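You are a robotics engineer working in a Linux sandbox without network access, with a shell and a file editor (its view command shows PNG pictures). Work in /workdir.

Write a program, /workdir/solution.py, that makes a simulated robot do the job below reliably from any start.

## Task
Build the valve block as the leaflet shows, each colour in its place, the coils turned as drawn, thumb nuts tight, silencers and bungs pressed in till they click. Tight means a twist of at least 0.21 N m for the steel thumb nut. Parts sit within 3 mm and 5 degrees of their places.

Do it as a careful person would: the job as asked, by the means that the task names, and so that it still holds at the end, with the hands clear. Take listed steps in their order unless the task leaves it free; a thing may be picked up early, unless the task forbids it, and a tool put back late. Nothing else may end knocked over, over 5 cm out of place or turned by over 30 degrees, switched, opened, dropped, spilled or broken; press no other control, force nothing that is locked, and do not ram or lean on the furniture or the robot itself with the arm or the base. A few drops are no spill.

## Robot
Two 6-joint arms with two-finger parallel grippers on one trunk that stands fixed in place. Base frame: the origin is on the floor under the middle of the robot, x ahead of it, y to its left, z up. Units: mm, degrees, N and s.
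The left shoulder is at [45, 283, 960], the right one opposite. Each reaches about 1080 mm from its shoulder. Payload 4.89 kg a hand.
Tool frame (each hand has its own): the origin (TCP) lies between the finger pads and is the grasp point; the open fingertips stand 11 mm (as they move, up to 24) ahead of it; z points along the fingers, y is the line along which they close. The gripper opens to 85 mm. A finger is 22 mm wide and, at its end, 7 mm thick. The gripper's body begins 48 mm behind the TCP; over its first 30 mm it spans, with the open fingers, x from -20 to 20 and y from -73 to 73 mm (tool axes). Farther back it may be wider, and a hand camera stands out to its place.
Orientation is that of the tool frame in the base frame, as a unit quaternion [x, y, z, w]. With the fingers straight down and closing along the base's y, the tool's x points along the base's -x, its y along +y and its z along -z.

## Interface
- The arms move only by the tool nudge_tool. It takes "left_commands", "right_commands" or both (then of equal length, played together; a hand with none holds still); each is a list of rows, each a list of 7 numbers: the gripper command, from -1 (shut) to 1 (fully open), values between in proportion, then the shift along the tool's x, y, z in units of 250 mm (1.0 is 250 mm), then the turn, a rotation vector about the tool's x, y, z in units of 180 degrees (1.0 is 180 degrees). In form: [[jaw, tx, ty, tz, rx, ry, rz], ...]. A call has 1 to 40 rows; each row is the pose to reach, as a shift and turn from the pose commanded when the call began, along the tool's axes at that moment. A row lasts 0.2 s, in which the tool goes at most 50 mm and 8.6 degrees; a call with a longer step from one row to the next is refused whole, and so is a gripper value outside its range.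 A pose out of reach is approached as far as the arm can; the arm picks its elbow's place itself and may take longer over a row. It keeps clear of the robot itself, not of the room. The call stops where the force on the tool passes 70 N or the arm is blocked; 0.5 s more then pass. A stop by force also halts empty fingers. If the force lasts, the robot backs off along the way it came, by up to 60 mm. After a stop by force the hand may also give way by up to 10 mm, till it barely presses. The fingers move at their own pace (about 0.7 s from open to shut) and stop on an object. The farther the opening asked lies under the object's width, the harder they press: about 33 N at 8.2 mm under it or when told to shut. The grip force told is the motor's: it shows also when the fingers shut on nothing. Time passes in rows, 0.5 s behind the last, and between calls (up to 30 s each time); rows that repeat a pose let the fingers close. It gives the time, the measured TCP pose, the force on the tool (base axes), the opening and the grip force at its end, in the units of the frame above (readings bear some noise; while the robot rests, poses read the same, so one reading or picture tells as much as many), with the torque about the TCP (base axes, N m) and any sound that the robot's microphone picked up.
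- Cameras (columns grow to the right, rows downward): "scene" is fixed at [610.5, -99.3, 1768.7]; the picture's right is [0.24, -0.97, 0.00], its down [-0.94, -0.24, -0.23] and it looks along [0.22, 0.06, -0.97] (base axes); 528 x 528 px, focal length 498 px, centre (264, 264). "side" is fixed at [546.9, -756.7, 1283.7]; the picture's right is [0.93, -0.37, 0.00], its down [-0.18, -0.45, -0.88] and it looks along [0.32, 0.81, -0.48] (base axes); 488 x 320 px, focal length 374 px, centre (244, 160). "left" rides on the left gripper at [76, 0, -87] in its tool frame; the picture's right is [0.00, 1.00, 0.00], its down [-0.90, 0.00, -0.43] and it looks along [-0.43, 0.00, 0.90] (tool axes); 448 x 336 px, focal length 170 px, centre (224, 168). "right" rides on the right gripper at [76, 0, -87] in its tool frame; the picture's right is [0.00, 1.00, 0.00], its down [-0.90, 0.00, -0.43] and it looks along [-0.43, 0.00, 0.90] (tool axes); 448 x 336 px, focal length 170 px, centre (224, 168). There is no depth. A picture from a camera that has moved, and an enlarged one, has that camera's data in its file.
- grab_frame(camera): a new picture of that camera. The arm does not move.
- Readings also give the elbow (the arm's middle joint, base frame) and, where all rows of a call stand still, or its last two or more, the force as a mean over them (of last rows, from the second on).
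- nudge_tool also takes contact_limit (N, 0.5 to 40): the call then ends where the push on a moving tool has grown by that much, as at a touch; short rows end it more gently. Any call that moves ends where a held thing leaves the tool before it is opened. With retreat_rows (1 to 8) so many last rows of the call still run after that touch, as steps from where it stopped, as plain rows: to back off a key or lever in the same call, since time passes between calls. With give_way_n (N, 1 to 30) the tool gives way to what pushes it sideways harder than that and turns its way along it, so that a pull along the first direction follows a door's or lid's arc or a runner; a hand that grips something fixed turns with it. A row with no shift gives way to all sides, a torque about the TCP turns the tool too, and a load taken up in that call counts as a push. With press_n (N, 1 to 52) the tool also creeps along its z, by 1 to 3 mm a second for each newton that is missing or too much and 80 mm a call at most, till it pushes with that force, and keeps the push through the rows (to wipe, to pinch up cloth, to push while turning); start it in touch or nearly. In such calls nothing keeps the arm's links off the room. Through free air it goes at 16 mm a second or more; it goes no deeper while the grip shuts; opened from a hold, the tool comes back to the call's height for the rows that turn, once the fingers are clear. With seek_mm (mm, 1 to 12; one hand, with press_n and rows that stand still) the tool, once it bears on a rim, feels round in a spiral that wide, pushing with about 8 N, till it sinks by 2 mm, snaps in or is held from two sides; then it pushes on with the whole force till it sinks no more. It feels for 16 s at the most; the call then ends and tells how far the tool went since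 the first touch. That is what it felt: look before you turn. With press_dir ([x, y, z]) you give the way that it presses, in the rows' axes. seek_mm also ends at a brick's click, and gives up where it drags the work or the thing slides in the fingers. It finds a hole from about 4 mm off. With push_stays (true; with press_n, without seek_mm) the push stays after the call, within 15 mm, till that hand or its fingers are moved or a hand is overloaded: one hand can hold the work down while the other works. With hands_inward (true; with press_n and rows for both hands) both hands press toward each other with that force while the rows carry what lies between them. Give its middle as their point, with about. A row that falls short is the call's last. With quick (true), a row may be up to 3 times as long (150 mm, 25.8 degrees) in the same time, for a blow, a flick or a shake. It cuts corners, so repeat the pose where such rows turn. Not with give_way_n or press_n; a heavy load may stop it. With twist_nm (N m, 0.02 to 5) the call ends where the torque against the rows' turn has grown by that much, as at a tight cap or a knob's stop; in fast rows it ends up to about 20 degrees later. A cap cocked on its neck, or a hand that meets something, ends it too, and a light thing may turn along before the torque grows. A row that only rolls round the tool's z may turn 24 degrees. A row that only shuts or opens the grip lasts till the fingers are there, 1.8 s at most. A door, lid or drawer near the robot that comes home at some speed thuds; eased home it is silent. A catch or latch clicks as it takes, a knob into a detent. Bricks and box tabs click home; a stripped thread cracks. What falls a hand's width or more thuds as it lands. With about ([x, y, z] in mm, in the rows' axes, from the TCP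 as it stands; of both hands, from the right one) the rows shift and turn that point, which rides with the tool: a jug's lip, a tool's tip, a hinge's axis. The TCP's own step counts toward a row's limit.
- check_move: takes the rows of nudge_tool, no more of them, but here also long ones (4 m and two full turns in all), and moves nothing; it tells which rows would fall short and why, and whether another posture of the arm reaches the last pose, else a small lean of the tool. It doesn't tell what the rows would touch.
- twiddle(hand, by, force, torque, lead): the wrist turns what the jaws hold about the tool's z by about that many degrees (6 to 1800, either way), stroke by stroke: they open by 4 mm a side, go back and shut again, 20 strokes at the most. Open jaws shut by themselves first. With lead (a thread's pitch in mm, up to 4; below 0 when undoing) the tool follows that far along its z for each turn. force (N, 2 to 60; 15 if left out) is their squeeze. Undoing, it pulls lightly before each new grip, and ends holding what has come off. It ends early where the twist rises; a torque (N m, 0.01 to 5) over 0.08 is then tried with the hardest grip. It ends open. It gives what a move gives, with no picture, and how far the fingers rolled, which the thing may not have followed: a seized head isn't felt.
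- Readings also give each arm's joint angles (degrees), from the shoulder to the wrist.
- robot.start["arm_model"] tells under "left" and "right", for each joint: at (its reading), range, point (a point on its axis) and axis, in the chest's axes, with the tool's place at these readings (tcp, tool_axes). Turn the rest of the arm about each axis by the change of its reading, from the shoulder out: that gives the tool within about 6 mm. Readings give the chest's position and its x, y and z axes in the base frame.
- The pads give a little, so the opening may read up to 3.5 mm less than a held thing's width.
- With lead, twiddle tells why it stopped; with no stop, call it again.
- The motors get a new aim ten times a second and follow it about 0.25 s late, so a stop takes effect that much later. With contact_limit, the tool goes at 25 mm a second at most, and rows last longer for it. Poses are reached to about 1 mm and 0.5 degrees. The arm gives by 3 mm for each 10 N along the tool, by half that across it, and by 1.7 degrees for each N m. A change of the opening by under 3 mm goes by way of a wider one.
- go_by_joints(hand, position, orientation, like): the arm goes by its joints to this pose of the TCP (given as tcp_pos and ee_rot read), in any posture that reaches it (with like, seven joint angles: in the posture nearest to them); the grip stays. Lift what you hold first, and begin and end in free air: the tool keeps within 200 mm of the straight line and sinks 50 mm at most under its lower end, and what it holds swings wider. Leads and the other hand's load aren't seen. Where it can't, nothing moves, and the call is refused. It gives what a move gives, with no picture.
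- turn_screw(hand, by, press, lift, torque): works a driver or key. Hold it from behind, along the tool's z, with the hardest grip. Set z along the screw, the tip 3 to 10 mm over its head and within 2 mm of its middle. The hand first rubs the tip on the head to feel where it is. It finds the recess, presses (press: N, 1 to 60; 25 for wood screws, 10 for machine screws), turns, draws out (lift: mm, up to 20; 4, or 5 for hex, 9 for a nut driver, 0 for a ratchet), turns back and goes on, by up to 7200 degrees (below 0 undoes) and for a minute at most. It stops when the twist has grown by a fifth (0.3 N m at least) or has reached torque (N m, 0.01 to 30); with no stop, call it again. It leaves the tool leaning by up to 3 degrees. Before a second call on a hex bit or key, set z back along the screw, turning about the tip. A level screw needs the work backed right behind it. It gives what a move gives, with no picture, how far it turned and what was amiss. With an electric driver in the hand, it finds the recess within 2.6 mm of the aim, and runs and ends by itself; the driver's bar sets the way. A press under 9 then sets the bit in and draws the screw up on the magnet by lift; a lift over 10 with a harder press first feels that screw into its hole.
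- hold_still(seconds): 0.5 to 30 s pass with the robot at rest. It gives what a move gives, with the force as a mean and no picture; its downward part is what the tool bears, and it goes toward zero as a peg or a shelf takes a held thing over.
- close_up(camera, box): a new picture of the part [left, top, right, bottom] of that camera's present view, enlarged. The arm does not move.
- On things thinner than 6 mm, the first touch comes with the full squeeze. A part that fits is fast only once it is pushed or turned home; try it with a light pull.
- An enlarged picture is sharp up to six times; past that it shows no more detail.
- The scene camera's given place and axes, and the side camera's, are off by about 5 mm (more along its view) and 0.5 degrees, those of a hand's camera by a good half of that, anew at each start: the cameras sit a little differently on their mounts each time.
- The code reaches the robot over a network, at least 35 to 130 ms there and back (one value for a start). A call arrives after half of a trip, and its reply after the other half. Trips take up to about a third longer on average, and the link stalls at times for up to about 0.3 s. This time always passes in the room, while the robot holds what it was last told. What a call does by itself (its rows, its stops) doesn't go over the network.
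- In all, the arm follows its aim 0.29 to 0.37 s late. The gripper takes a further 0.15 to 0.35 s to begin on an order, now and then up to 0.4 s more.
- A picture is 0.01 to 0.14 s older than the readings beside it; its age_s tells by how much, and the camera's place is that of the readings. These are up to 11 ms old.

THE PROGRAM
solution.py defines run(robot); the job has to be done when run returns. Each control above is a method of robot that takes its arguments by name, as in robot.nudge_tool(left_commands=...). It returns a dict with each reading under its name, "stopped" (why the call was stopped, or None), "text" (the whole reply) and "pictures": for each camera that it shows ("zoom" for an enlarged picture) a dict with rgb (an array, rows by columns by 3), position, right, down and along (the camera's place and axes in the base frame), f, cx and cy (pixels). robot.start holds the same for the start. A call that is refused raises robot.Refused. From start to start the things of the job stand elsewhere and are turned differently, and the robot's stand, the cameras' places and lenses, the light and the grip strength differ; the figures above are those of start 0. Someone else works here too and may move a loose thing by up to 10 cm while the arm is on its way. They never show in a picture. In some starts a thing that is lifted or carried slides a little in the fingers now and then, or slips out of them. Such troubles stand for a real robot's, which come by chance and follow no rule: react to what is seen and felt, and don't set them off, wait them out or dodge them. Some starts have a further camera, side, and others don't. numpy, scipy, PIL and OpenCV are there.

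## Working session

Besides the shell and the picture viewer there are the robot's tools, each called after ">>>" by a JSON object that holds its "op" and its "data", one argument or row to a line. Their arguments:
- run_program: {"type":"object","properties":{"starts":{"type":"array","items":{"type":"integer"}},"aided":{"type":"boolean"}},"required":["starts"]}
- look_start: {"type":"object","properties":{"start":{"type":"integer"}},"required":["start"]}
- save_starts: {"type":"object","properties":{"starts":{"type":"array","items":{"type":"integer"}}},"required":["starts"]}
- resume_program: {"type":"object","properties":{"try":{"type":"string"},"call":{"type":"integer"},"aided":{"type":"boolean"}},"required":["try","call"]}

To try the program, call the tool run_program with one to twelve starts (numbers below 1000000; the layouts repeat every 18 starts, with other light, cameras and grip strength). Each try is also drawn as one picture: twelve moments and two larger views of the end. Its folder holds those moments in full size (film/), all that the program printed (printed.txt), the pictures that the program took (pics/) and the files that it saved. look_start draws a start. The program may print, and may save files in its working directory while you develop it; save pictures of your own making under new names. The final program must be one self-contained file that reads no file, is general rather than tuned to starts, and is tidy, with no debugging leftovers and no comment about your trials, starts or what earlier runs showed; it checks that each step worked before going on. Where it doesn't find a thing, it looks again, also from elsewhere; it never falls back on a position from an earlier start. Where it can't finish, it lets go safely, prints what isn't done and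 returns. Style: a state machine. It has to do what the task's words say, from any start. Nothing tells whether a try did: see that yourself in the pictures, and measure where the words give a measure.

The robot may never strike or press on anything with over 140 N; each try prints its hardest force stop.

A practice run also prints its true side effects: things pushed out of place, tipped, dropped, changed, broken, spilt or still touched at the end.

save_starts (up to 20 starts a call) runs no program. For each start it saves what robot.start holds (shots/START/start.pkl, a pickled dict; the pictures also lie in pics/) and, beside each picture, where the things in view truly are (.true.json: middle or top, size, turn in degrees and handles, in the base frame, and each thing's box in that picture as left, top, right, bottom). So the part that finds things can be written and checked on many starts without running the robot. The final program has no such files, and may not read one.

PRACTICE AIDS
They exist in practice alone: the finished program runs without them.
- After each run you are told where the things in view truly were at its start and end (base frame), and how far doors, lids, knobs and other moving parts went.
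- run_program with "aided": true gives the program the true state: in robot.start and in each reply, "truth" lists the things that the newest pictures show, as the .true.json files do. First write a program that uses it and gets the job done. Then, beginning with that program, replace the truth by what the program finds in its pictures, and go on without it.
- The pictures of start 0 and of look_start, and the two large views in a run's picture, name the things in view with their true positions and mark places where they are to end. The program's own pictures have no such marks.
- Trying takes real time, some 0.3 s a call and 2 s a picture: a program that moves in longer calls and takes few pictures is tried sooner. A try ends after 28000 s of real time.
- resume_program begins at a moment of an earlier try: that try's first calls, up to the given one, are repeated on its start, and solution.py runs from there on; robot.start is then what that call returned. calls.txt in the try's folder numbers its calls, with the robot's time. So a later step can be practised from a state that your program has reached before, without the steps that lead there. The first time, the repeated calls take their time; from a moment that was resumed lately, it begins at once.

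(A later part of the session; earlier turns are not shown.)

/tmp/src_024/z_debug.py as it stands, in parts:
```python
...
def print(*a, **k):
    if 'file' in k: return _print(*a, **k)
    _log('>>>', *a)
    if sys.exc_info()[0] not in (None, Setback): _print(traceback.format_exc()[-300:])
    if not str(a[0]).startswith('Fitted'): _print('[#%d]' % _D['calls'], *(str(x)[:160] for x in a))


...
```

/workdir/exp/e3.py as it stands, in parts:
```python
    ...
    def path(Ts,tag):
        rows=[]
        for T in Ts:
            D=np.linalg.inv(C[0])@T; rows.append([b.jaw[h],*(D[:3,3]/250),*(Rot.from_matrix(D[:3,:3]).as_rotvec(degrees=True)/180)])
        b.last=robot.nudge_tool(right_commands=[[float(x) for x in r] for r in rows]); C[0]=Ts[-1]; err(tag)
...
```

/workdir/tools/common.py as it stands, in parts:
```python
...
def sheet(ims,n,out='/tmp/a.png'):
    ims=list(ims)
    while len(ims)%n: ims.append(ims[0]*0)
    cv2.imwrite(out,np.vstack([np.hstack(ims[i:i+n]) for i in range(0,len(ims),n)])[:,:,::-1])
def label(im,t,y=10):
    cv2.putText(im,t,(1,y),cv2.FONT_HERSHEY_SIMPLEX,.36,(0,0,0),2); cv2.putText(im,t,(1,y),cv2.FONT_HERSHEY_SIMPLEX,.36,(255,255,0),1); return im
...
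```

>>> {"op": "run_program", "data": {
  "starts": [13016,14025,15017,16031,17022,18015,19033,20012,21016,22013,23004,24021]
}}

```text
start 13016: the program ran to its end; ended at 1237 s after 532 calls; force stops 0; side effects: none; picture: runs/026_start13016/film.png
truly, at the start (base frame, mm): red air valve middle [887.0, 320.0, 774.0], turned -56.0 degrees; solenoid coil middle [936.0, -21.0, 753.0], turned 147.0 degrees; blue air valve middle [685.0, 302.0, 774.0], turned 32.0 degrees; solenoid coil middle [679.0, -3.0, 753.0], turned -133.0 degrees; blue air valve middle [807.0, 155.0, 774.0], turned 105.0 degrees; solenoid coil middle [840.0, -352.0, 753.0], turned 77.0 degrees; green air valve middle [850.0, 229.0, 774.0], turned 99.0 degrees; solenoid coil middle [655.0, -246.0, 753.0], turned -126.0 degrees; yellow clamp bar middle [943.0, -290.0, 758.0], turned -90.0 degrees; steel thumb nut middle [710.0, -133.0, 747.0], turned 98.0 degrees; steel thumb nut middle [854.0, -238.0, 747.0], turned -7.0 degrees; bronze silencer middle [953.0, 269.0, 764.0], turned -90.0 degrees; bronze silencer middle [953.0, 223.0, 764.0], turned -90.0 degrees; orange port bung middle [953.0, 177.0, 758.0], turned -90.0 degrees; orange port bung middle [953.0, 131.0, 758.0], turned -90.0 degrees
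truly, at the end (base frame, mm): red air valve middle [833.0, 19.0, 804.0], turned -90.0 degrees; solenoid coil middle [846.0, -118.0, 813.0], turned -90.0 degrees; blue air valve middle [833.0, -27.0, 804.0], turned -90.0 degrees; solenoid coil middle [846.0, 19.0, 813.0], turned -90.0 degrees; blue air valve middle [833.0, -73.0, 804.0], turned -90.0 degrees; solenoid coil middle [846.0, -73.0, 813.0], turned -90.0 degrees; green air valve middle [833.0, -119.0, 804.0], turned -90.0 degrees; solenoid coil middle [846.0, -27.0, 813.0], turned -90.0 degrees; yellow clamp bar middle [840.0, -49.0, 830.0], turned 90.0 degrees; steel thumb nut middle [840.0, 56.0, 842.0], turned -39.0 degrees; steel thumb nut middle [840.0, -156.0, 842.0], turned 175.0 degrees; bronze silencer middle [780.0, 28.0, 779.0], turned -150.0 degrees; bronze silencer middle [780.0, -128.0, 779.0], turned -44.0 degrees; orange port bung middle [780.0, -24.0, 772.0], turned -60.0 degrees; orange port bung middle [780.0, -76.0, 772.0], turned -64.0 degrees
Fitted: red valve
Fitted: blue valve
Fitted: blue valve
Fitted: green valve
Fitted: coil
Fitted: coil
Fitted: coil
CARRY: the right arm stopped short: stopped in row 12 (right hand): the held thing left the tool; the commanded pose is now the measured one
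Fitted: coil
Fitted: clamp bar
Fitted: thumb nut
Fitted: thumb nut
Fitted: silencer
Fitted: silencer
Fitted: bung
Fitted: bung
The valve block is built.

start 14025: the program ran to its end; ended at 1095 s after 457 calls; force stops 0; side effects: none; picture: runs/026_start14025/film.png
truly, at the start (base frame, mm): red air valve middle [684.0, 33.0, 774.0], turned 8.0 degrees; solenoid coil middle [971.0, -46.0, 753.0], turned -135.0 degrees; blue air valve middle [655.0, 231.0, 774.0], turned -136.0 degrees; solenoid coil middle [687.0, -36.0, 753.0], turned 176.0 degrees; blue air valve middle [881.0, 32.0, 774.0], turned -174.0 degrees; solenoid coil middle [760.0, -290.0, 753.0], turned -123.0 degrees; green air valve middle [699.0, -97.0, 774.0], turned 111.0 degrees; solenoid coil middle [893.0, -89.0, 753.0], turned -33.0 degrees; yellow clamp bar middle [943.0, -290.0, 758.0], turned -90.0 degrees; steel thumb nut middle [701.0, -161.0, 747.0], turned 170.0 degrees; steel thumb nut middle [822.0, -419.0, 747.0], turned -73.0 degrees; bronze silencer middle [953.0, 269.0, 764.0], turned -90.0 degrees; bronze silencer middle [953.0, 223.0, 764.0], turned -90.0 degrees; orange port bung middle [953.0, 177.0, 758.0], turned -90.0 degrees; orange port bung middle [953.0, 131.0, 758.0], turned -90.0 degrees
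truly, at the end (base frame, mm): red air valve middle [833.0, 19.0, 804.0], turned -90.0 degrees; solenoid coil middle [845.0, -120.0, 813.0], turned -90.0 degrees; blue air valve middle [833.0, -27.0, 804.0], turned -90.0 degrees; solenoid coil middle [846.0, 19.0, 813.0], turned -90.0 degrees; blue air valve middle [833.0, -73.0, 804.0], turned -90.0 degrees; solenoid coil middle [845.0, -27.0, 813.0], turned -90.0 degrees; green air valve middle [833.0, -119.0, 804.0], turned -90.0 degrees; solenoid coil middle [845.0, -73.0, 813.0], turned -91.0 degrees; yellow clamp bar middle [840.0, -49.0, 830.0], turned 90.0 degrees; steel thumb nut middle [840.0, 56.0, 842.0], turned 95.0 degrees; steel thumb nut middle [840.0, -156.0, 842.0], turned 168.0 degrees; bronze silencer middle [780.0, -128.0, 779.0], turned -120.0 degrees; bronze silencer middle [780.0, 28.0, 779.0], turned -45.0 degrees; orange port bung middle [780.0, -24.0, 772.0], turned -106.0 degrees; orange port bung middle [780.0, -76.0, 772.0], turned -75.0 degrees
Fitted: red valve
Fitted: blue valve
Fitted: blue valve
Fitted: green valve
Fitted: coil
Fitted: coil
Fitted: coil
Fitted: coil
Fitted: clamp bar
Fitted: thumb nut
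GRASP: the thumb nut is not in the fingers
Fitted: thumb nut
Fitted: silencer
Fitted: silencer
Fitted: bung
Fitted: bung
The valve block is built.

start 15017: the program ran to its end; ended at 1200 s after 519 calls; force stops 0; side effects: none; picture: runs/026_start15017/film.png
truly, at the start (base frame, mm): red air valve middle [1038.0, 372.0, 774.0], turned -103.0 degrees; solenoid coil middle [993.0, 66.0, 753.0], turned 0.0 degrees; blue air valve middle [728.0, 21.0, 774.0], turned -27.0 degrees; solenoid coil middle [650.0, -11.0, 753.0], turned -98.0 degrees; blue air valve middle [735.0, 297.0, 774.0], turned -37.0 degrees; solenoid coil middle [659.0, -175.0, 753.0], turned -154.0 degrees; green air valve middle [823.0, 221.0, 774.0], turned -24.0 degrees; solenoid coil middle [976.0, -53.0, 753.0], turned -33.0 degrees; yellow clamp bar middle [943.0, -240.0, 758.0], turned -90.0 degrees; steel thumb nut middle [874.0, -297.0, 747.0], turned -76.0 degrees; steel thumb nut middle [887.0, -433.0, 747.0], turned -156.0 degrees; bronze silencer middle [953.0, 319.0, 764.0], turned -90.0 degrees; bronze silencer middle [953.0, 273.0, 764.0], turned -90.0 degrees; orange port bung middle [953.0, 227.0, 758.0], turned -90.0 degrees; orange port bung middle [953.0, 181.0, 758.0], turned -90.0 degrees
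truly, at the end (base frame, mm): red air valve middle [833.0, 69.0, 804.0], turned -90.0 degrees; solenoid coil middle [846.0, -68.0, 813.0], turned -91.0 degrees; blue air valve middle [833.0, -23.0, 804.0], turned -90.0 degrees; solenoid coil middle [846.0, 70.0, 813.0], turned -90.0 degrees; blue air valve middle [833.0, 23.0, 804.0], turned -90.0 degrees; solenoid coil middle [846.0, 22.0, 813.0], turned -90.0 degrees; green air valve middle [833.0, -69.0, 804.0], turned -90.0 degrees; solenoid coil middle [846.0, -24.0, 813.0], turned -90.0 degrees; yellow clamp bar middle [840.0, -1.0, 830.0], turned -90.0 degrees; steel thumb nut middle [840.0, 106.0, 842.0], turned 123.0 degrees; steel thumb nut middle [840.0, -106.0, 842.0], turned -174.0 degrees; bronze silencer middle [780.0, 78.0, 779.0], turned -87.0 degrees; bronze silencer middle [780.0, -78.0, 779.0], turned -75.0 degrees; orange port bung middle [780.0, -26.0, 772.0], turned -1.0 degrees; orange port bung middle [780.0, 26.0, 772.0], turned -120.0 degrees
Fitted: red valve
Fitted: blue valve
Fitted: blue valve
Fitted: green valve
Fitted: coil
Fitted: coil
Fitted: coil
Fitted: coil
Fitted: clamp bar
Fitted: thumb nut
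Fitted: thumb nut
Fitted: silencer
Fitted: silencer
Fitted: bung
Fitted: bung
The valve block is built.

start 16031: the program ran to its end; ended at 1162 s after 516 calls; force stops 0; side effects: none; picture: runs/026_start16031/film.png
truly, at the start (base frame, mm): red air valve middle [945.0, 79.0, 774.0], turned 164.0 degrees; solenoid coil middle [744.0, -211.0, 753.0], turned 63.0 degrees; blue air valve middle [1078.0, 205.0, 774.0], turned 60.0 degrees; solenoid coil middle [865.0, -317.0, 753.0], turned 145.0 degrees; blue air valve middle [910.0, 415.0, 774.0], turned -57.0 degrees; solenoid coil middle [727.0, 123.0, 753.0], turned -149.0 degrees; green air valve middle [757.0, 191.0, 774.0], turned 157.0 degrees; solenoid coil middle [849.0, -186.0, 753.0], turned 150.0 degrees; yellow clamp bar middle [943.0, -240.0, 758.0], turned -90.0 degrees; steel thumb nut middle [876.0, -415.0, 747.0], turned -127.0 degrees; steel thumb nut middle [935.0, -11.0, 747.0], turned -122.0 degrees; bronze silencer middle [953.0, 319.0, 764.0], turned -90.0 degrees; bronze silencer middle [953.0, 273.0, 764.0], turned -90.0 degrees; orange port bung middle [953.0, 227.0, 758.0], turned -90.0 degrees; orange port bung middle [953.0, 181.0, 758.0], turned -90.0 degrees
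truly, at the end (base frame, mm): red air valve middle [833.0, 69.0, 804.0], turned -90.0 degrees; solenoid coil middle [846.0, -22.0, 813.0], turned -90.0 degrees; blue air valve middle [833.0, -23.0, 804.0], turned -90.0 degrees; solenoid coil middle [846.0, -70.0, 813.0], turned -90.0 degrees; blue air valve middle [833.0, 23.0, 804.0], turned -90.0 degrees; solenoid coil middle [846.0, 68.0, 813.0], turned -90.0 degrees; green air valve middle [833.0, -69.0, 804.0], turned -90.0 degrees; solenoid coil middle [845.0, 22.0, 813.0], turned -90.0 degrees; yellow clamp bar middle [840.0, 1.0, 830.0], turned -90.0 degrees; steel thumb nut middle [840.0, 106.0, 842.0], turned -138.0 degrees; steel thumb nut middle [840.0, -106.0, 842.0], turned -59.0 degrees; bronze silencer middle [780.0, -78.0, 779.0], turned -74.0 degrees; bronze silencer middle [780.0, 78.0, 779.0], turned -45.0 degrees; orange port bung middle [780.0, 26.0, 772.0], turned -60.0 degrees; orange port bung middle [780.0, -26.0, 772.0], turned -30.0 degrees
Fitted: red valve
Fitted: blue valve
Fitted: blue valve
Fitted: green valve
Fitted: coil
Fitted: coil
Fitted: coil
GRASP: the coil is not in the fingers
Fitted: coil
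Fitted: clamp bar
Fitted: thumb nut
Fitted: thumb nut
Fitted: silencer
Fitted: silencer
Fitted: bung
Fitted: bung
The valve block is built.

start 17022: the program ran to its end; ended at 1033 s after 452 calls; force stops 0; side effects: none; picture: runs/026_start17022/film.png
truly, at the start (base frame, mm): red air valve middle [849.0, -108.0, 774.0], turned 65.0 degrees; solenoid coil middle [968.0, -136.0, 753.0], turned -21.0 degrees; blue air valve middle [655.0, -64.0, 774.0], turned -64.0 degrees; solenoid coil middle [881.0, -204.0, 753.0], turned 45.0 degrees; blue air valve middle [915.0, -25.0, 774.0], turned 15.0 degrees; solenoid coil middle [821.0, -407.0, 753.0], turned 22.0 degrees; green air valve middle [476.0, 27.0, 774.0], turned -53.0 degrees; solenoid coil middle [887.0, -502.0, 753.0], turned -151.0 degrees; yellow clamp bar middle [1049.0, -281.0, 758.0], turned -45.0 degrees; steel thumb nut middle [1010.0, -384.0, 747.0], turned 153.0 degrees; steel thumb nut middle [753.0, -289.0, 747.0], turned -52.0 degrees; bronze silencer middle [660.0, 122.0, 764.0], turned -45.0 degrees; bronze silencer middle [693.0, 89.0, 764.0], turned -45.0 degrees; orange port bung middle [725.0, 57.0, 758.0], turned -45.0 degrees; orange port bung middle [758.0, 24.0, 758.0], turned -45.0 degrees
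truly, at the end (base frame, mm): red air valve middle [752.0, -140.0, 804.0], turned -45.0 degrees; solenoid coil middle [859.0, -228.0, 813.0], turned -45.0 degrees; blue air valve middle [785.0, -172.0, 804.0], turned -45.0 degrees; solenoid coil middle [794.0, -163.0, 813.0], turned -46.0 degrees; blue air valve middle [818.0, -205.0, 804.0], turned -45.0 degrees; solenoid coil middle [761.0, -130.0, 813.0], turned -45.0 degrees; green air valve middle [850.0, -237.0, 804.0], turned -45.0 degrees; solenoid coil middle [827.0, -196.0, 813.0], turned -45.0 degrees; yellow clamp bar middle [807.0, -185.0, 830.0], turned -45.0 degrees; steel thumb nut middle [881.0, -259.0, 842.0], turned 26.0 degrees; steel thumb nut middle [731.0, -109.0, 842.0], turned -152.0 degrees; bronze silencer middle [819.0, -281.0, 779.0], turned -15.0 degrees; bronze silencer middle [709.0, -171.0, 779.0], turned -15.0 degrees; orange port bung middle [782.0, -245.0, 772.0], turned 75.0 degrees; orange port bung middle [746.0, -208.0, 772.0], turned -30.0 degrees
Fitted: red valve
Fitted: blue valve
Fitted: blue valve
Fitted: green valve
Fitted: coil
Fitted: coil
Fitted: coil
Fitted: coil
Fitted: clamp bar
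Fitted: thumb nut
Fitted: thumb nut
Fitted: silencer
Fitted: silencer
Fitted: bung
Fitted: bung
The valve block is built.

start 18015: the program ran to its end; ended at 1270 s after 562 calls; force stops 0; side effects: none; picture: runs/026_start18015/film.png
truly, at the start (base frame, mm): red air valve middle [812.0, 317.0, 774.0], turned -41.0 degrees; solenoid coil middle [833.0, -531.0, 753.0], turned 101.0 degrees; blue air valve middle [726.0, -171.0, 774.0], turned 131.0 degrees; solenoid coil middle [768.0, -381.0, 753.0], turned 100.0 degrees; blue air valve middle [939.0, -146.0, 774.0], turned 65.0 degrees; solenoid coil middle [731.0, -262.0, 753.0], turned 99.0 degrees; green air valve middle [772.0, 87.0, 774.0], turned -86.0 degrees; solenoid coil middle [837.0, -478.0, 753.0], turned 0.0 degrees; yellow clamp bar middle [943.0, -340.0, 758.0], turned -90.0 degrees; steel thumb nut middle [870.0, -317.0, 747.0], turned 109.0 degrees; steel thumb nut middle [766.0, -446.0, 747.0], turned 93.0 degrees; bronze silencer middle [953.0, 219.0, 764.0], turned -90.0 degrees; bronze silencer middle [953.0, 173.0, 764.0], turned -90.0 degrees; orange port bung middle [953.0, 127.0, 758.0], turned -90.0 degrees; orange port bung middle [953.0, 81.0, 758.0], turned -90.0 degrees
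truly, at the end (base frame, mm): red air valve middle [833.0, -31.0, 804.0], turned -90.0 degrees; solenoid coil middle [846.0, -123.0, 813.0], turned -89.0 degrees; blue air valve middle [833.0, -123.0, 804.0], turned -89.0 degrees; solenoid coil middle [845.0, -77.0, 813.0], turned -90.0 degrees; blue air valve middle [833.0, -77.0, 804.0], turned -90.0 degrees; solenoid coil middle [846.0, -31.0, 813.0], turned -90.0 degrees; green air valve middle [833.0, -169.0, 804.0], turned -90.0 degrees; solenoid coil middle [846.0, -169.0, 813.0], turned -90.0 degrees; yellow clamp bar middle [840.0, -101.0, 830.0], turned -90.0 degrees; steel thumb nut middle [840.0, 6.0, 842.0], turned -4.0 degrees; steel thumb nut middle [840.0, -206.0, 842.0], turned 115.0 degrees; bronze silencer middle [801.0, -189.0, 778.0], turned -122.0 degrees; bronze silencer middle [780.0, -22.0, 778.0], turned -30.0 degrees; orange port bung middle [953.0, 127.0, 758.0], turned -90.0 degrees; orange port bung middle [953.0, 81.0, 758.0], turned -90.0 degrees
Fitted: red valve
Fitted: blue valve
Fitted: blue valve
Fitted: green valve
Fitted: coil
Fitted: coil
Fitted: coil
Fitted: coil
Fitted: clamp bar
CARRY: the right arm stopped short: stopped in row 1 (right hand): the held thing left the tool; the commanded pose is now the measured one
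Fitted: thumb nut
Fitted: thumb nut
Fitted: silencer
PUSH_IN: the silencer is not felt in its port
CHOOSE: no hand can get at the silencer
CHOOSE: no hand can get at the silencer
CHOOSE: no hand can get at the silencer
CHOOSE: no hand can get at the silencer
CHOOSE: no hand can get at the silencer
CHOOSE: no hand can get at the silencer
Not fitted: silencer, bung, bung

start 19033: the program ran to its end; ended at 1196 s after 511 calls; force stops 0; side effects: none; picture: runs/026_start19033/film.png
truly, at the start (base frame, mm): red air valve middle [669.0, 342.0, 774.0], turned 178.0 degrees; solenoid coil middle [1042.0, 71.0, 753.0], turned -12.0 degrees; blue air valve middle [794.0, 7.0, 774.0], turned 143.0 degrees; solenoid coil middle [747.0, 359.0, 753.0], turned -162.0 degrees; blue air valve middle [814.0, 296.0, 774.0], turned -163.0 degrees; solenoid coil middle [751.0, 283.0, 753.0], turned -90.0 degrees; green air valve middle [691.0, 84.0, 774.0], turned -91.0 degrees; solenoid coil middle [893.0, 348.0, 753.0], turned 127.0 degrees; yellow clamp bar middle [990.0, 293.0, 758.0], turned 0.0 degrees; steel thumb nut middle [1067.0, 353.0, 747.0], turned -43.0 degrees; steel thumb nut middle [881.0, 71.0, 747.0], turned 2.0 degrees; bronze silencer middle [431.0, 303.0, 764.0], turned 0.0 degrees; bronze silencer middle [477.0, 303.0, 764.0], turned 0.0 degrees; orange port bung middle [523.0, 303.0, 758.0], turned 0.0 degrees; orange port bung middle [569.0, 303.0, 758.0], turned 0.0 degrees; valve block leaflet middle [749.0, 511.0, 873.0], turned 0.0 degrees
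truly, at the end (base frame, mm): red air valve middle [681.0, 183.0, 804.0], turned 0.0 degrees; solenoid coil middle [818.0, 195.0, 813.0], turned -1.0 degrees; blue air valve middle [727.0, 183.0, 804.0], turned 0.0 degrees; solenoid coil middle [773.0, 195.0, 813.0], turned -1.0 degrees; blue air valve middle [773.0, 183.0, 804.0], turned 0.0 degrees; solenoid coil middle [681.0, 195.0, 813.0], turned -1.0 degrees; green air valve middle [819.0, 182.0, 804.0], turned 0.0 degrees; solenoid coil middle [727.0, 196.0, 813.0], turned 0.0 degrees; yellow clamp bar middle [751.0, 190.0, 830.0], turned 0.0 degrees; steel thumb nut middle [856.0, 190.0, 842.0], turned -80.0 degrees; steel thumb nut middle [644.0, 190.0, 842.0], turned -19.0 degrees; bronze silencer middle [672.0, 130.0, 779.0], turned -105.0 degrees; bronze silencer middle [828.0, 130.0, 779.0], turned 60.0 degrees; orange port bung middle [724.0, 130.0, 772.0], turned -150.0 degrees; orange port bung middle [776.0, 130.0, 772.0], turned -165.0 degrees
Fitted: red valve
Fitted: blue valve
Fitted: blue valve
Fitted: green valve
Fitted: coil
Fitted: coil
Fitted: coil
Fitted: coil
Fitted: clamp bar
GRASP: the thumb nut is not in the fingers
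Fitted: thumb nut
Fitted: thumb nut
Fitted: silencer
Fitted: silencer
Fitted: bung
Fitted: bung
The valve block is built.

start 20012: the program ran to its end; ended at 1092 s after 441 calls; force stops 0; side effects: none; picture: runs/026_start20012/film.png
truly, at the start (base frame, mm): red air valve middle [587.0, -153.0, 774.0], turned 78.0 degrees; solenoid coil middle [1112.0, -218.0, 753.0], turned -42.0 degrees; blue air valve middle [838.0, -87.0, 774.0], turned 93.0 degrees; solenoid coil middle [746.0, -333.0, 753.0], turned -41.0 degrees; blue air valve middle [678.0, -266.0, 774.0], turned 24.0 degrees; solenoid coil middle [877.0, -426.0, 753.0], turned 178.0 degrees; green air valve middle [766.0, 234.0, 774.0], turned -99.0 degrees; solenoid coil middle [957.0, -328.0, 753.0], turned -129.0 degrees; yellow clamp bar middle [1049.0, -281.0, 758.0], turned -45.0 degrees; steel thumb nut middle [905.0, -181.0, 747.0], turned 111.0 degrees; steel thumb nut middle [976.0, -486.0, 747.0], turned -91.0 degrees; bronze silencer middle [660.0, 122.0, 764.0], turned -45.0 degrees; bronze silencer middle [693.0, 89.0, 764.0], turned -45.0 degrees; orange port bung middle [725.0, 57.0, 758.0], turned -45.0 degrees; orange port bung middle [758.0, 24.0, 758.0], turned -45.0 degrees
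truly, at the end (base frame, mm): red air valve middle [752.0, -140.0, 804.0], turned -45.0 degrees; solenoid coil middle [859.0, -228.0, 813.0], turned -46.0 degrees; blue air valve middle [817.0, -205.0, 804.0], turned -45.0 degrees; solenoid coil middle [761.0, -130.0, 813.0], turned -45.0 degrees; blue air valve middle [785.0, -172.0, 804.0], turned -45.0 degrees; solenoid coil middle [794.0, -163.0, 813.0], turned -45.0 degrees; green air valve middle [850.0, -237.0, 804.0], turned -45.0 degrees; solenoid coil middle [827.0, -196.0, 813.0], turned -45.0 degrees; yellow clamp bar middle [807.0, -184.0, 830.0], turned -45.0 degrees; steel thumb nut middle [731.0, -109.0, 842.0], turned 161.0 degrees; steel thumb nut middle [881.0, -259.0, 842.0], turned -174.0 degrees; bronze silencer middle [819.0, -281.0, 779.0], turned 75.0 degrees; bronze silencer middle [709.0, -171.0, 779.0], turned 60.0 degrees; orange port bung middle [745.0, -208.0, 772.0], turned -15.0 degrees; orange port bung middle [782.0, -245.0, 772.0], turned -150.0 degrees
Fitted: red valve
Fitted: blue valve
Fitted: blue valve
Fitted: green valve
Fitted: coil
Fitted: coil
Fitted: coil
Fitted: coil
Fitted: clamp bar
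Fitted: thumb nut
Fitted: thumb nut
Fitted: silencer
Fitted: silencer
Fitted: bung
Fitted: bung
The valve block is built.

start 21016: the program ran to its end; ended at 1312 s after 584 calls; force stops 0; side effects: none; picture: runs/026_start21016/film.png
truly, at the start (base frame, mm): red air valve middle [551.0, 155.0, 774.0], turned 122.0 degrees; solenoid coil middle [904.0, -485.0, 753.0], turned -124.0 degrees; blue air valve middle [626.0, -90.0, 774.0], turned 74.0 degrees; solenoid coil middle [755.0, -402.0, 753.0], turned -90.0 degrees; blue air valve middle [561.0, -12.0, 774.0], turned -93.0 degrees; solenoid coil middle [1046.0, -392.0, 753.0], turned -104.0 degrees; green air valve middle [856.0, -76.0, 774.0], turned 22.0 degrees; solenoid coil middle [736.0, -289.0, 753.0], turned 37.0 degrees; yellow clamp bar middle [1049.0, -281.0, 758.0], turned -45.0 degrees; steel thumb nut middle [946.0, -106.0, 747.0], turned -54.0 degrees; steel thumb nut middle [956.0, -541.0, 747.0], turned -65.0 degrees; bronze silencer middle [660.0, 122.0, 764.0], turned -45.0 degrees; bronze silencer middle [693.0, 89.0, 764.0], turned -45.0 degrees; orange port bung middle [725.0, 57.0, 758.0], turned -45.0 degrees; orange port bung middle [758.0, 24.0, 758.0], turned -45.0 degrees
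truly, at the end (base frame, mm): red air valve middle [752.0, -140.0, 804.0], turned -45.0 degrees; solenoid coil middle [827.0, -196.0, 813.0], turned -45.0 degrees; blue air valve middle [785.0, -172.0, 804.0], turned -45.0 degrees; solenoid coil middle [794.0, -164.0, 813.0], turned -45.0 degrees; blue air valve middle [817.0, -205.0, 804.0], turned -46.0 degrees; solenoid coil middle [858.0, -228.0, 813.0], turned -46.0 degrees; green air valve middle [850.0, -238.0, 804.0], turned -45.0 degrees; solenoid coil middle [761.0, -131.0, 813.0], turned -45.0 degrees; yellow clamp bar middle [806.0, -184.0, 830.0], turned -45.0 degrees; steel thumb nut middle [731.0, -109.0, 842.0], turned -93.0 degrees; steel thumb nut middle [881.0, -259.0, 842.0], turned -80.0 degrees; bronze silencer middle [819.0, -281.0, 779.0], turned -91.0 degrees; bronze silencer middle [709.0, -171.0, 779.0], turned 61.0 degrees; orange port bung middle [745.0, -208.0, 772.0], turned -74.0 degrees; orange port bung middle [782.0, -245.0, 772.0], turned 151.0 degrees
Fitted: red valve
Fitted: blue valve
Fitted: blue valve
Fitted: green valve
Fitted: coil
GRASP: the coil is not in the fingers
Fitted: coil
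Fitted: coil
CARRY: the right arm stopped short: stopped in row 15 (right hand): the held thing left the tool; the commanded pose is now the measured one
Fitted: coil
Fitted: clamp bar
CARRY: the right arm stopped short: stopped in row 3 (right hand): the held thing left the tool; the commanded pose is now the measured one
Fitted: thumb nut
Fitted: thumb nut
Fitted: silencer
Fitted: silencer
Fitted: bung
Fitted: bung
The valve block is built.

start 22013: the program ran to its end; ended at 1239 s after 523 calls; force stops 0; side effects: none; picture: runs/026_start22013/film.png
truly, at the start (base frame, mm): red air valve middle [403.0, -28.0, 774.0], turned 50.0 degrees; solenoid coil middle [763.0, -436.0, 753.0], turned 144.0 degrees; blue air valve middle [769.0, -126.0, 774.0], turned -14.0 degrees; solenoid coil middle [841.0, -547.0, 753.0], turned 139.0 degrees; blue air valve middle [600.0, -334.0, 774.0], turned -157.0 degrees; solenoid coil middle [1083.0, -510.0, 753.0], turned -29.0 degrees; green air valve middle [757.0, 75.0, 774.0], turned 22.0 degrees; solenoid coil middle [940.0, -443.0, 753.0], turned 143.0 degrees; yellow clamp bar middle [978.0, -351.0, 758.0], turned -45.0 degrees; steel thumb nut middle [906.0, -184.0, 747.0], turned -32.0 degrees; steel thumb nut middle [889.0, -413.0, 747.0], turned -66.0 degrees; bronze silencer middle [590.0, 51.0, 764.0], turned -45.0 degrees; bronze silencer middle [622.0, 18.0, 764.0], turned -45.0 degrees; orange port bung middle [655.0, -14.0, 758.0], turned -45.0 degrees; orange port bung middle [687.0, -47.0, 758.0], turned -45.0 degrees
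truly, at the end (base frame, mm): red air valve middle [682.0, -211.0, 804.0], turned -45.0 degrees; solenoid coil middle [691.0, -202.0, 813.0], turned -45.0 degrees; blue air valve middle [714.0, -244.0, 804.0], turned -45.0 degrees; solenoid coil middle [755.0, -267.0, 813.0], turned -44.0 degrees; blue air valve middle [746.0, -276.0, 804.0], turned -45.0 degrees; solenoid coil middle [788.0, -300.0, 813.0], turned -46.0 degrees; green air valve middle [779.0, -308.0, 804.0], turned -45.0 degrees; solenoid coil middle [723.0, -234.0, 813.0], turned -45.0 degrees; yellow clamp bar middle [736.0, -255.0, 830.0], turned -45.0 degrees; steel thumb nut middle [660.0, -180.0, 842.0], turned -85.0 degrees; steel thumb nut middle [810.0, -330.0, 842.0], turned -19.0 degrees; bronze silencer middle [638.0, -242.0, 779.0], turned -91.0 degrees; bronze silencer middle [748.0, -352.0, 778.0], turned 15.0 degrees; orange port bung middle [711.0, -315.0, 772.0], turned -150.0 degrees; orange port bung middle [675.0, -279.0, 772.0], turned -60.0 degrees
Fitted: red valve
Fitted: blue valve
Fitted: blue valve
Fitted: green valve
Fitted: coil
CARRY: the right arm stopped short: stopped in row 3 (right hand): the held thing left the tool; the commanded pose is now the measured one
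Fitted: coil
Fitted: coil
Fitted: coil
Fitted: clamp bar
CARRY: the right arm stopped short: stopped in row 10 (right hand): the held thing left the tool; the commanded pose is now the measured one
Fitted: thumb nut
Fitted: thumb nut
Fitted: silencer
Fitted: silencer
Fitted: bung
Fitted: bung
The valve block is built.

start 23004: the program ran to its end; ended at 1342 s after 592 calls; force stops 0; side effects: none; picture: runs/026_start23004/film.png
truly, at the start (base frame, mm): red air valve middle [803.0, 288.0, 774.0], turned 169.0 degrees; solenoid coil middle [1007.0, -173.0, 753.0], turned -15.0 degrees; blue air valve middle [695.0, 83.0, 774.0], turned 166.0 degrees; solenoid coil middle [843.0, -190.0, 753.0], turned 70.0 degrees; blue air valve middle [1084.0, 219.0, 774.0], turned 22.0 degrees; solenoid coil middle [945.0, 63.0, 753.0], turned -61.0 degrees; green air valve middle [831.0, 198.0, 774.0], turned 146.0 degrees; solenoid coil middle [647.0, -210.0, 753.0], turned 122.0 degrees; yellow clamp bar middle [943.0, -240.0, 758.0], turned -90.0 degrees; steel thumb nut middle [881.0, -354.0, 747.0], turned -39.0 degrees; steel thumb nut middle [973.0, -9.0, 747.0], turned 99.0 degrees; bronze silencer middle [953.0, 319.0, 764.0], turned -90.0 degrees; bronze silencer middle [953.0, 273.0, 764.0], turned -90.0 degrees; orange port bung middle [953.0, 227.0, 758.0], turned -90.0 degrees; orange port bung middle [953.0, 181.0, 758.0], turned -90.0 degrees
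truly, at the end (base frame, mm): red air valve middle [833.0, 69.0, 804.0], turned -90.0 degrees; solenoid coil middle [845.0, 23.0, 813.0], turned -90.0 degrees; blue air valve middle [833.0, 23.0, 804.0], turned -90.0 degrees; solenoid coil middle [846.0, -69.0, 813.0], turned -89.0 degrees; blue air valve middle [833.0, -23.0, 804.0], turned -90.0 degrees; solenoid coil middle [845.0, -23.0, 813.0], turned -90.0 degrees; green air valve middle [833.0, -69.0, 804.0], turned -90.0 degrees; solenoid coil middle [846.0, 68.0, 813.0], turned -90.0 degrees; yellow clamp bar middle [840.0, 0.0, 830.0], turned -90.0 degrees; steel thumb nut middle [840.0, 106.0, 842.0], turned 21.0 degrees; steel thumb nut middle [840.0, -106.0, 842.0], turned -74.0 degrees; bronze silencer middle [780.0, 78.0, 778.0], turned 165.0 degrees; bronze silencer middle [780.0, -78.0, 779.0], turned -60.0 degrees; orange port bung middle [780.0, -26.0, 772.0], turned -75.0 degrees; orange port bung middle [780.0, 26.0, 772.0], turned -45.0 degrees
Fitted: red valve
Fitted: blue valve
Fitted: blue valve
Fitted: green valve
Fitted: coil
CARRY: the right arm stopped short: stopped in row 14 (right hand): the held thing left the tool; the commanded pose is now the measured one
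Fitted: coil
Fitted: coil
Fitted: coil
Fitted: clamp bar
Fitted: thumb nut
Fitted: thumb nut
Fitted: silencer
Fitted: silencer
Fitted: bung
Fitted: bung
The valve block is built.

start 24021: the program ran to its end; ended at 1196 s after 541 calls; force stops 0; side effects: none; picture: runs/026_start24021/film.png
truly, at the start (base frame, mm): red air valve middle [1067.0, 251.0, 774.0], turned -118.0 degrees; solenoid coil middle [733.0, -358.0, 753.0], turned -2.0 degrees; blue air valve middle [759.0, 288.0, 774.0], turned -165.0 degrees; solenoid coil middle [936.0, 67.0, 753.0], turned 121.0 degrees; blue air valve middle [692.0, 66.0, 774.0], turned -110.0 degrees; solenoid coil middle [790.0, -199.0, 753.0], turned 82.0 degrees; green air valve middle [760.0, 421.0, 774.0], turned 33.0 degrees; solenoid coil middle [874.0, -441.0, 753.0], turned 158.0 degrees; yellow clamp bar middle [943.0, -240.0, 758.0], turned -90.0 degrees; steel thumb nut middle [830.0, -335.0, 747.0], turned 61.0 degrees; steel thumb nut middle [814.0, -254.0, 747.0], turned -171.0 degrees; bronze silencer middle [953.0, 319.0, 764.0], turned -90.0 degrees; bronze silencer middle [953.0, 273.0, 764.0], turned -90.0 degrees; orange port bung middle [953.0, 227.0, 758.0], turned -90.0 degrees; orange port bung middle [953.0, 181.0, 758.0], turned -90.0 degrees
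truly, at the end (base frame, mm): red air valve middle [833.0, 70.0, 804.0], turned -90.0 degrees; solenoid coil middle [845.0, 24.0, 813.0], turned -91.0 degrees; blue air valve middle [833.0, -23.0, 804.0], turned -90.0 degrees; solenoid coil middle [847.0, -68.0, 813.0], turned -90.0 degrees; blue air valve middle [833.0, 23.0, 804.0], turned -90.0 degrees; solenoid coil middle [845.0, 70.0, 813.0], turned -90.0 degrees; green air valve middle [833.0, -69.0, 804.0], turned -90.0 degrees; solenoid coil middle [845.0, -23.0, 813.0], turned -89.0 degrees; yellow clamp bar middle [839.0, 1.0, 830.0], turned -90.0 degrees; steel thumb nut middle [840.0, 106.0, 842.0], turned -87.0 degrees; steel thumb nut middle [840.0, -106.0, 842.0], turned -119.0 degrees; bronze silencer middle [780.0, 78.0, 778.0], turned -90.0 degrees; bronze silencer middle [781.0, -78.0, 779.0], turned -90.0 degrees; orange port bung middle [780.0, -26.0, 772.0], turned -60.0 degrees; orange port bung middle [780.0, 26.0, 772.0], turned -106.0 degrees
Fitted: red valve
Fitted: blue valve
Fitted: blue valve
Fitted: green valve
Fitted: coil
CARRY: the right arm stopped short: stopped in row 12 (right hand): the held thing left the tool; the commanded pose is now the measured one
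Fitted: coil
Fitted: coil
Fitted: coil
Fitted: clamp bar
Fitted: thumb nut
Fitted: thumb nut
Fitted: silencer
Fitted: silencer
Fitted: bung
Fitted: bung
The valve block is built.
```

```bash
cd /workdir; sed -n 470,530p runs/026_start18015/calls.txt | awk '{printf "%s:%s:%s ", $1,$2,substr($4,1,3)}'; echo; ls runs/026_start18015/pics | grep png | tail -32 | tr '\n' ' '; cat > /tmp/p2.py <<'EOF'
exec(open('/workdir/tools/common.py').read())
ims=[]
fs=sorted(glob.glob(f'/workdir/runs/{sys.argv[1]}/pics/*_zoom.png'))
fs=[f for f in fs if int(sys.argv[2])<=int(os.path.basename(f)[:3])<=int(sys.argv[3])]
for f in fs[:20]:
    im=cv2.resize(cv2.imread(f)[:,:,::-1],(300,225)).copy(); d=json.load(open(f[:-3]+'json'))
    ims.append(label(im,'%s %s'%(os.path.basename(f)[:3],np.round(d['position']))))
sheet(ims,4)
EOF
```

```text
470:1139.4:nud 471:1141.2:nud 472:1142.3:go_ 473:1142.4:clo 474:1144.0:nud 475:1144.2:clo 476:1145.7:nud 477:1147.7:nud 478:1149.1:nud 479:1149.2:clo 480:1150.7:nud 481:1151.8:go_ 482:1153.0:nud 483:1153.1:clo 484:1154.5:nud 485:1154.7:clo 486:1156.1:nud 487:1156.2:clo 488:1157.6:nud 489:1175.0:nud 490:1176.9:nud 491:1178.9:nud 492:1180.7:nud 493:1182.2:nud 494:1183.8:nud 495:1185.5:nud 496:1190.3:nud 497:1192.2:nud 498:1193.2:go_ 499:1197.2:nud 500:1198.3:go_ 501:1199.9:nud 502:1202.2:nud 503:1203.6:nud 504:1205.7:nud 505:1209.7:nud 506:1210.7:go_ 507:1210.8:clo 508:1211.1:clo 509:1211.3:clo 510:1211.5:clo 511:1211.7:clo 512:1211.9:clo 513:1212.2:clo 514:1212.4:clo 515:1212.6:clo 516:1212.9:clo 517:1213.2:clo 518:1213.4:clo 519:1213.6:clo 520:1213.8:clo 521:1214.0:clo 522:1214.2:clo 523:1214.4:clo 524:1214.6:clo 525:1214.9:clo 526:1215.1:clo 527:1215.3:clo 528:1215.5:clo 529:1215.8:clo 530:1215.9:clo 
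575_zoom.png 576_zoom.png 577_zoom.png 578_zoom.png 579_zoom.png 580_zoom.png 581_zoom.png 582_zoom.png 583_zoom.png 584_zoom.png 585_zoom.png 586_zoom.png 587_zoom.png 588_zoom.png 589_zoom.png 590_zoom.png 591_zoom.png 592_zoom.png 593_zoom.png 594_zoom.png 595_zoom.png 596_zoom.png 598_zoom.png 599_zoom.png 600_zoom.png 601_zoom.png 602_zoom.png 603_zoom.png 604_zoom.png 607_zoom.png 610_zoom.png 614_zoom.png 
```

```bash
cd /workdir && python - <<'EOF'
exec(open('/workdir/tools/common.py').read())
ims=[]
fs=sorted(glob.glob('/workdir/runs/026_start18015/pics/*_zoom.png'))
sel=[]
for f in fs:
    d=json.load(open(f[:-3]+'json')); n=int(os.path.basename(f)[:3])
    if n>500 and d['position'][2]<1200: sel.append((f,d))
for f,d in sel[-16:]:
    im=cv2.resize(cv2.imread(f)[:,:,::-1],(320,240)).copy()
    ims.append(label(im,'%s %s'%(os.path.basename(f)[:3],np.round(d['position'])))); print(os.path.basename(f)[:3],d['position'],d['along'])
sheet(ims,4)
EOF
sed -n 440,470p runs/026_start18015/calls.txt | awk '{printf "%s:%s:%s ", $1,$2,substr($4,1,3)}'
```

```text
502 [700.1, -65.7, 943.2] [0.4745, 0.2668, -0.8388]
504 [701.1, -66.2, 891.8] [0.4746, 0.2667, -0.8388]
511 [701.2, -67.0, 917.7] [0.4775, 0.2686, -0.8365]
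516 [861.4, 218.4, 923.3] [0.5456, -0.0061, -0.8381]
520 [861.0, 218.6, 860.7] [0.5455, -0.0065, -0.8381]
525 [699.8, -132.7, 943.8] [0.4708, -0.2742, -0.8386]
527 [698.7, -131.8, 892.6] [0.4708, -0.2742, -0.8386]
531 [700.3, -132.6, 892.9] [0.4708, -0.2742, -0.8386]
535 [698.8, -132.0, 893.4] [0.4708, -0.2743, -0.8386]
537 [698.5, -132.4, 893.6] [0.4707, -0.2743, -0.8386]
539 [697.1, -131.2, 893.1] [0.4706, -0.274, -0.8387]
607 [652.4, -180.1, 1031.5] [0.4279, 0.0005, -0.9039]
610 [678.4, -187.9, 1031.4] [0.4282, -0.0001, -0.9038]
614 [754.2, -438.4, 910.6] [0.164, 0.8946, -0.4156]
440:1088.0:go_ 441:1089.6:nud 442:1089.7:clo 443:1091.6:nud 444:1095.7:nud 445:1097.2:nud 446:1097.3:clo 447:1099.7:nud 448:1104.0:nud 449:1105.0:go_ 450:1105.1:clo 451:1106.8:nud 452:1106.9:clo 453:1108.6:nud 454:1110.6:nud 455:1112.4:nud 456:1113.8:nud 457:1115.5:nud 458:1116.5:nud 459:1116.6:clo 460:1118.8:nud 461:1121.8:nud 462:1122.8:go_ 463:1124.5:nud 464:1124.6:clo 465:1126.4:nud 466:1130.5:nud 467:1132.2:nud 468:1132.3:clo 469:1134.6:nud 470:1139.4:nud 
```

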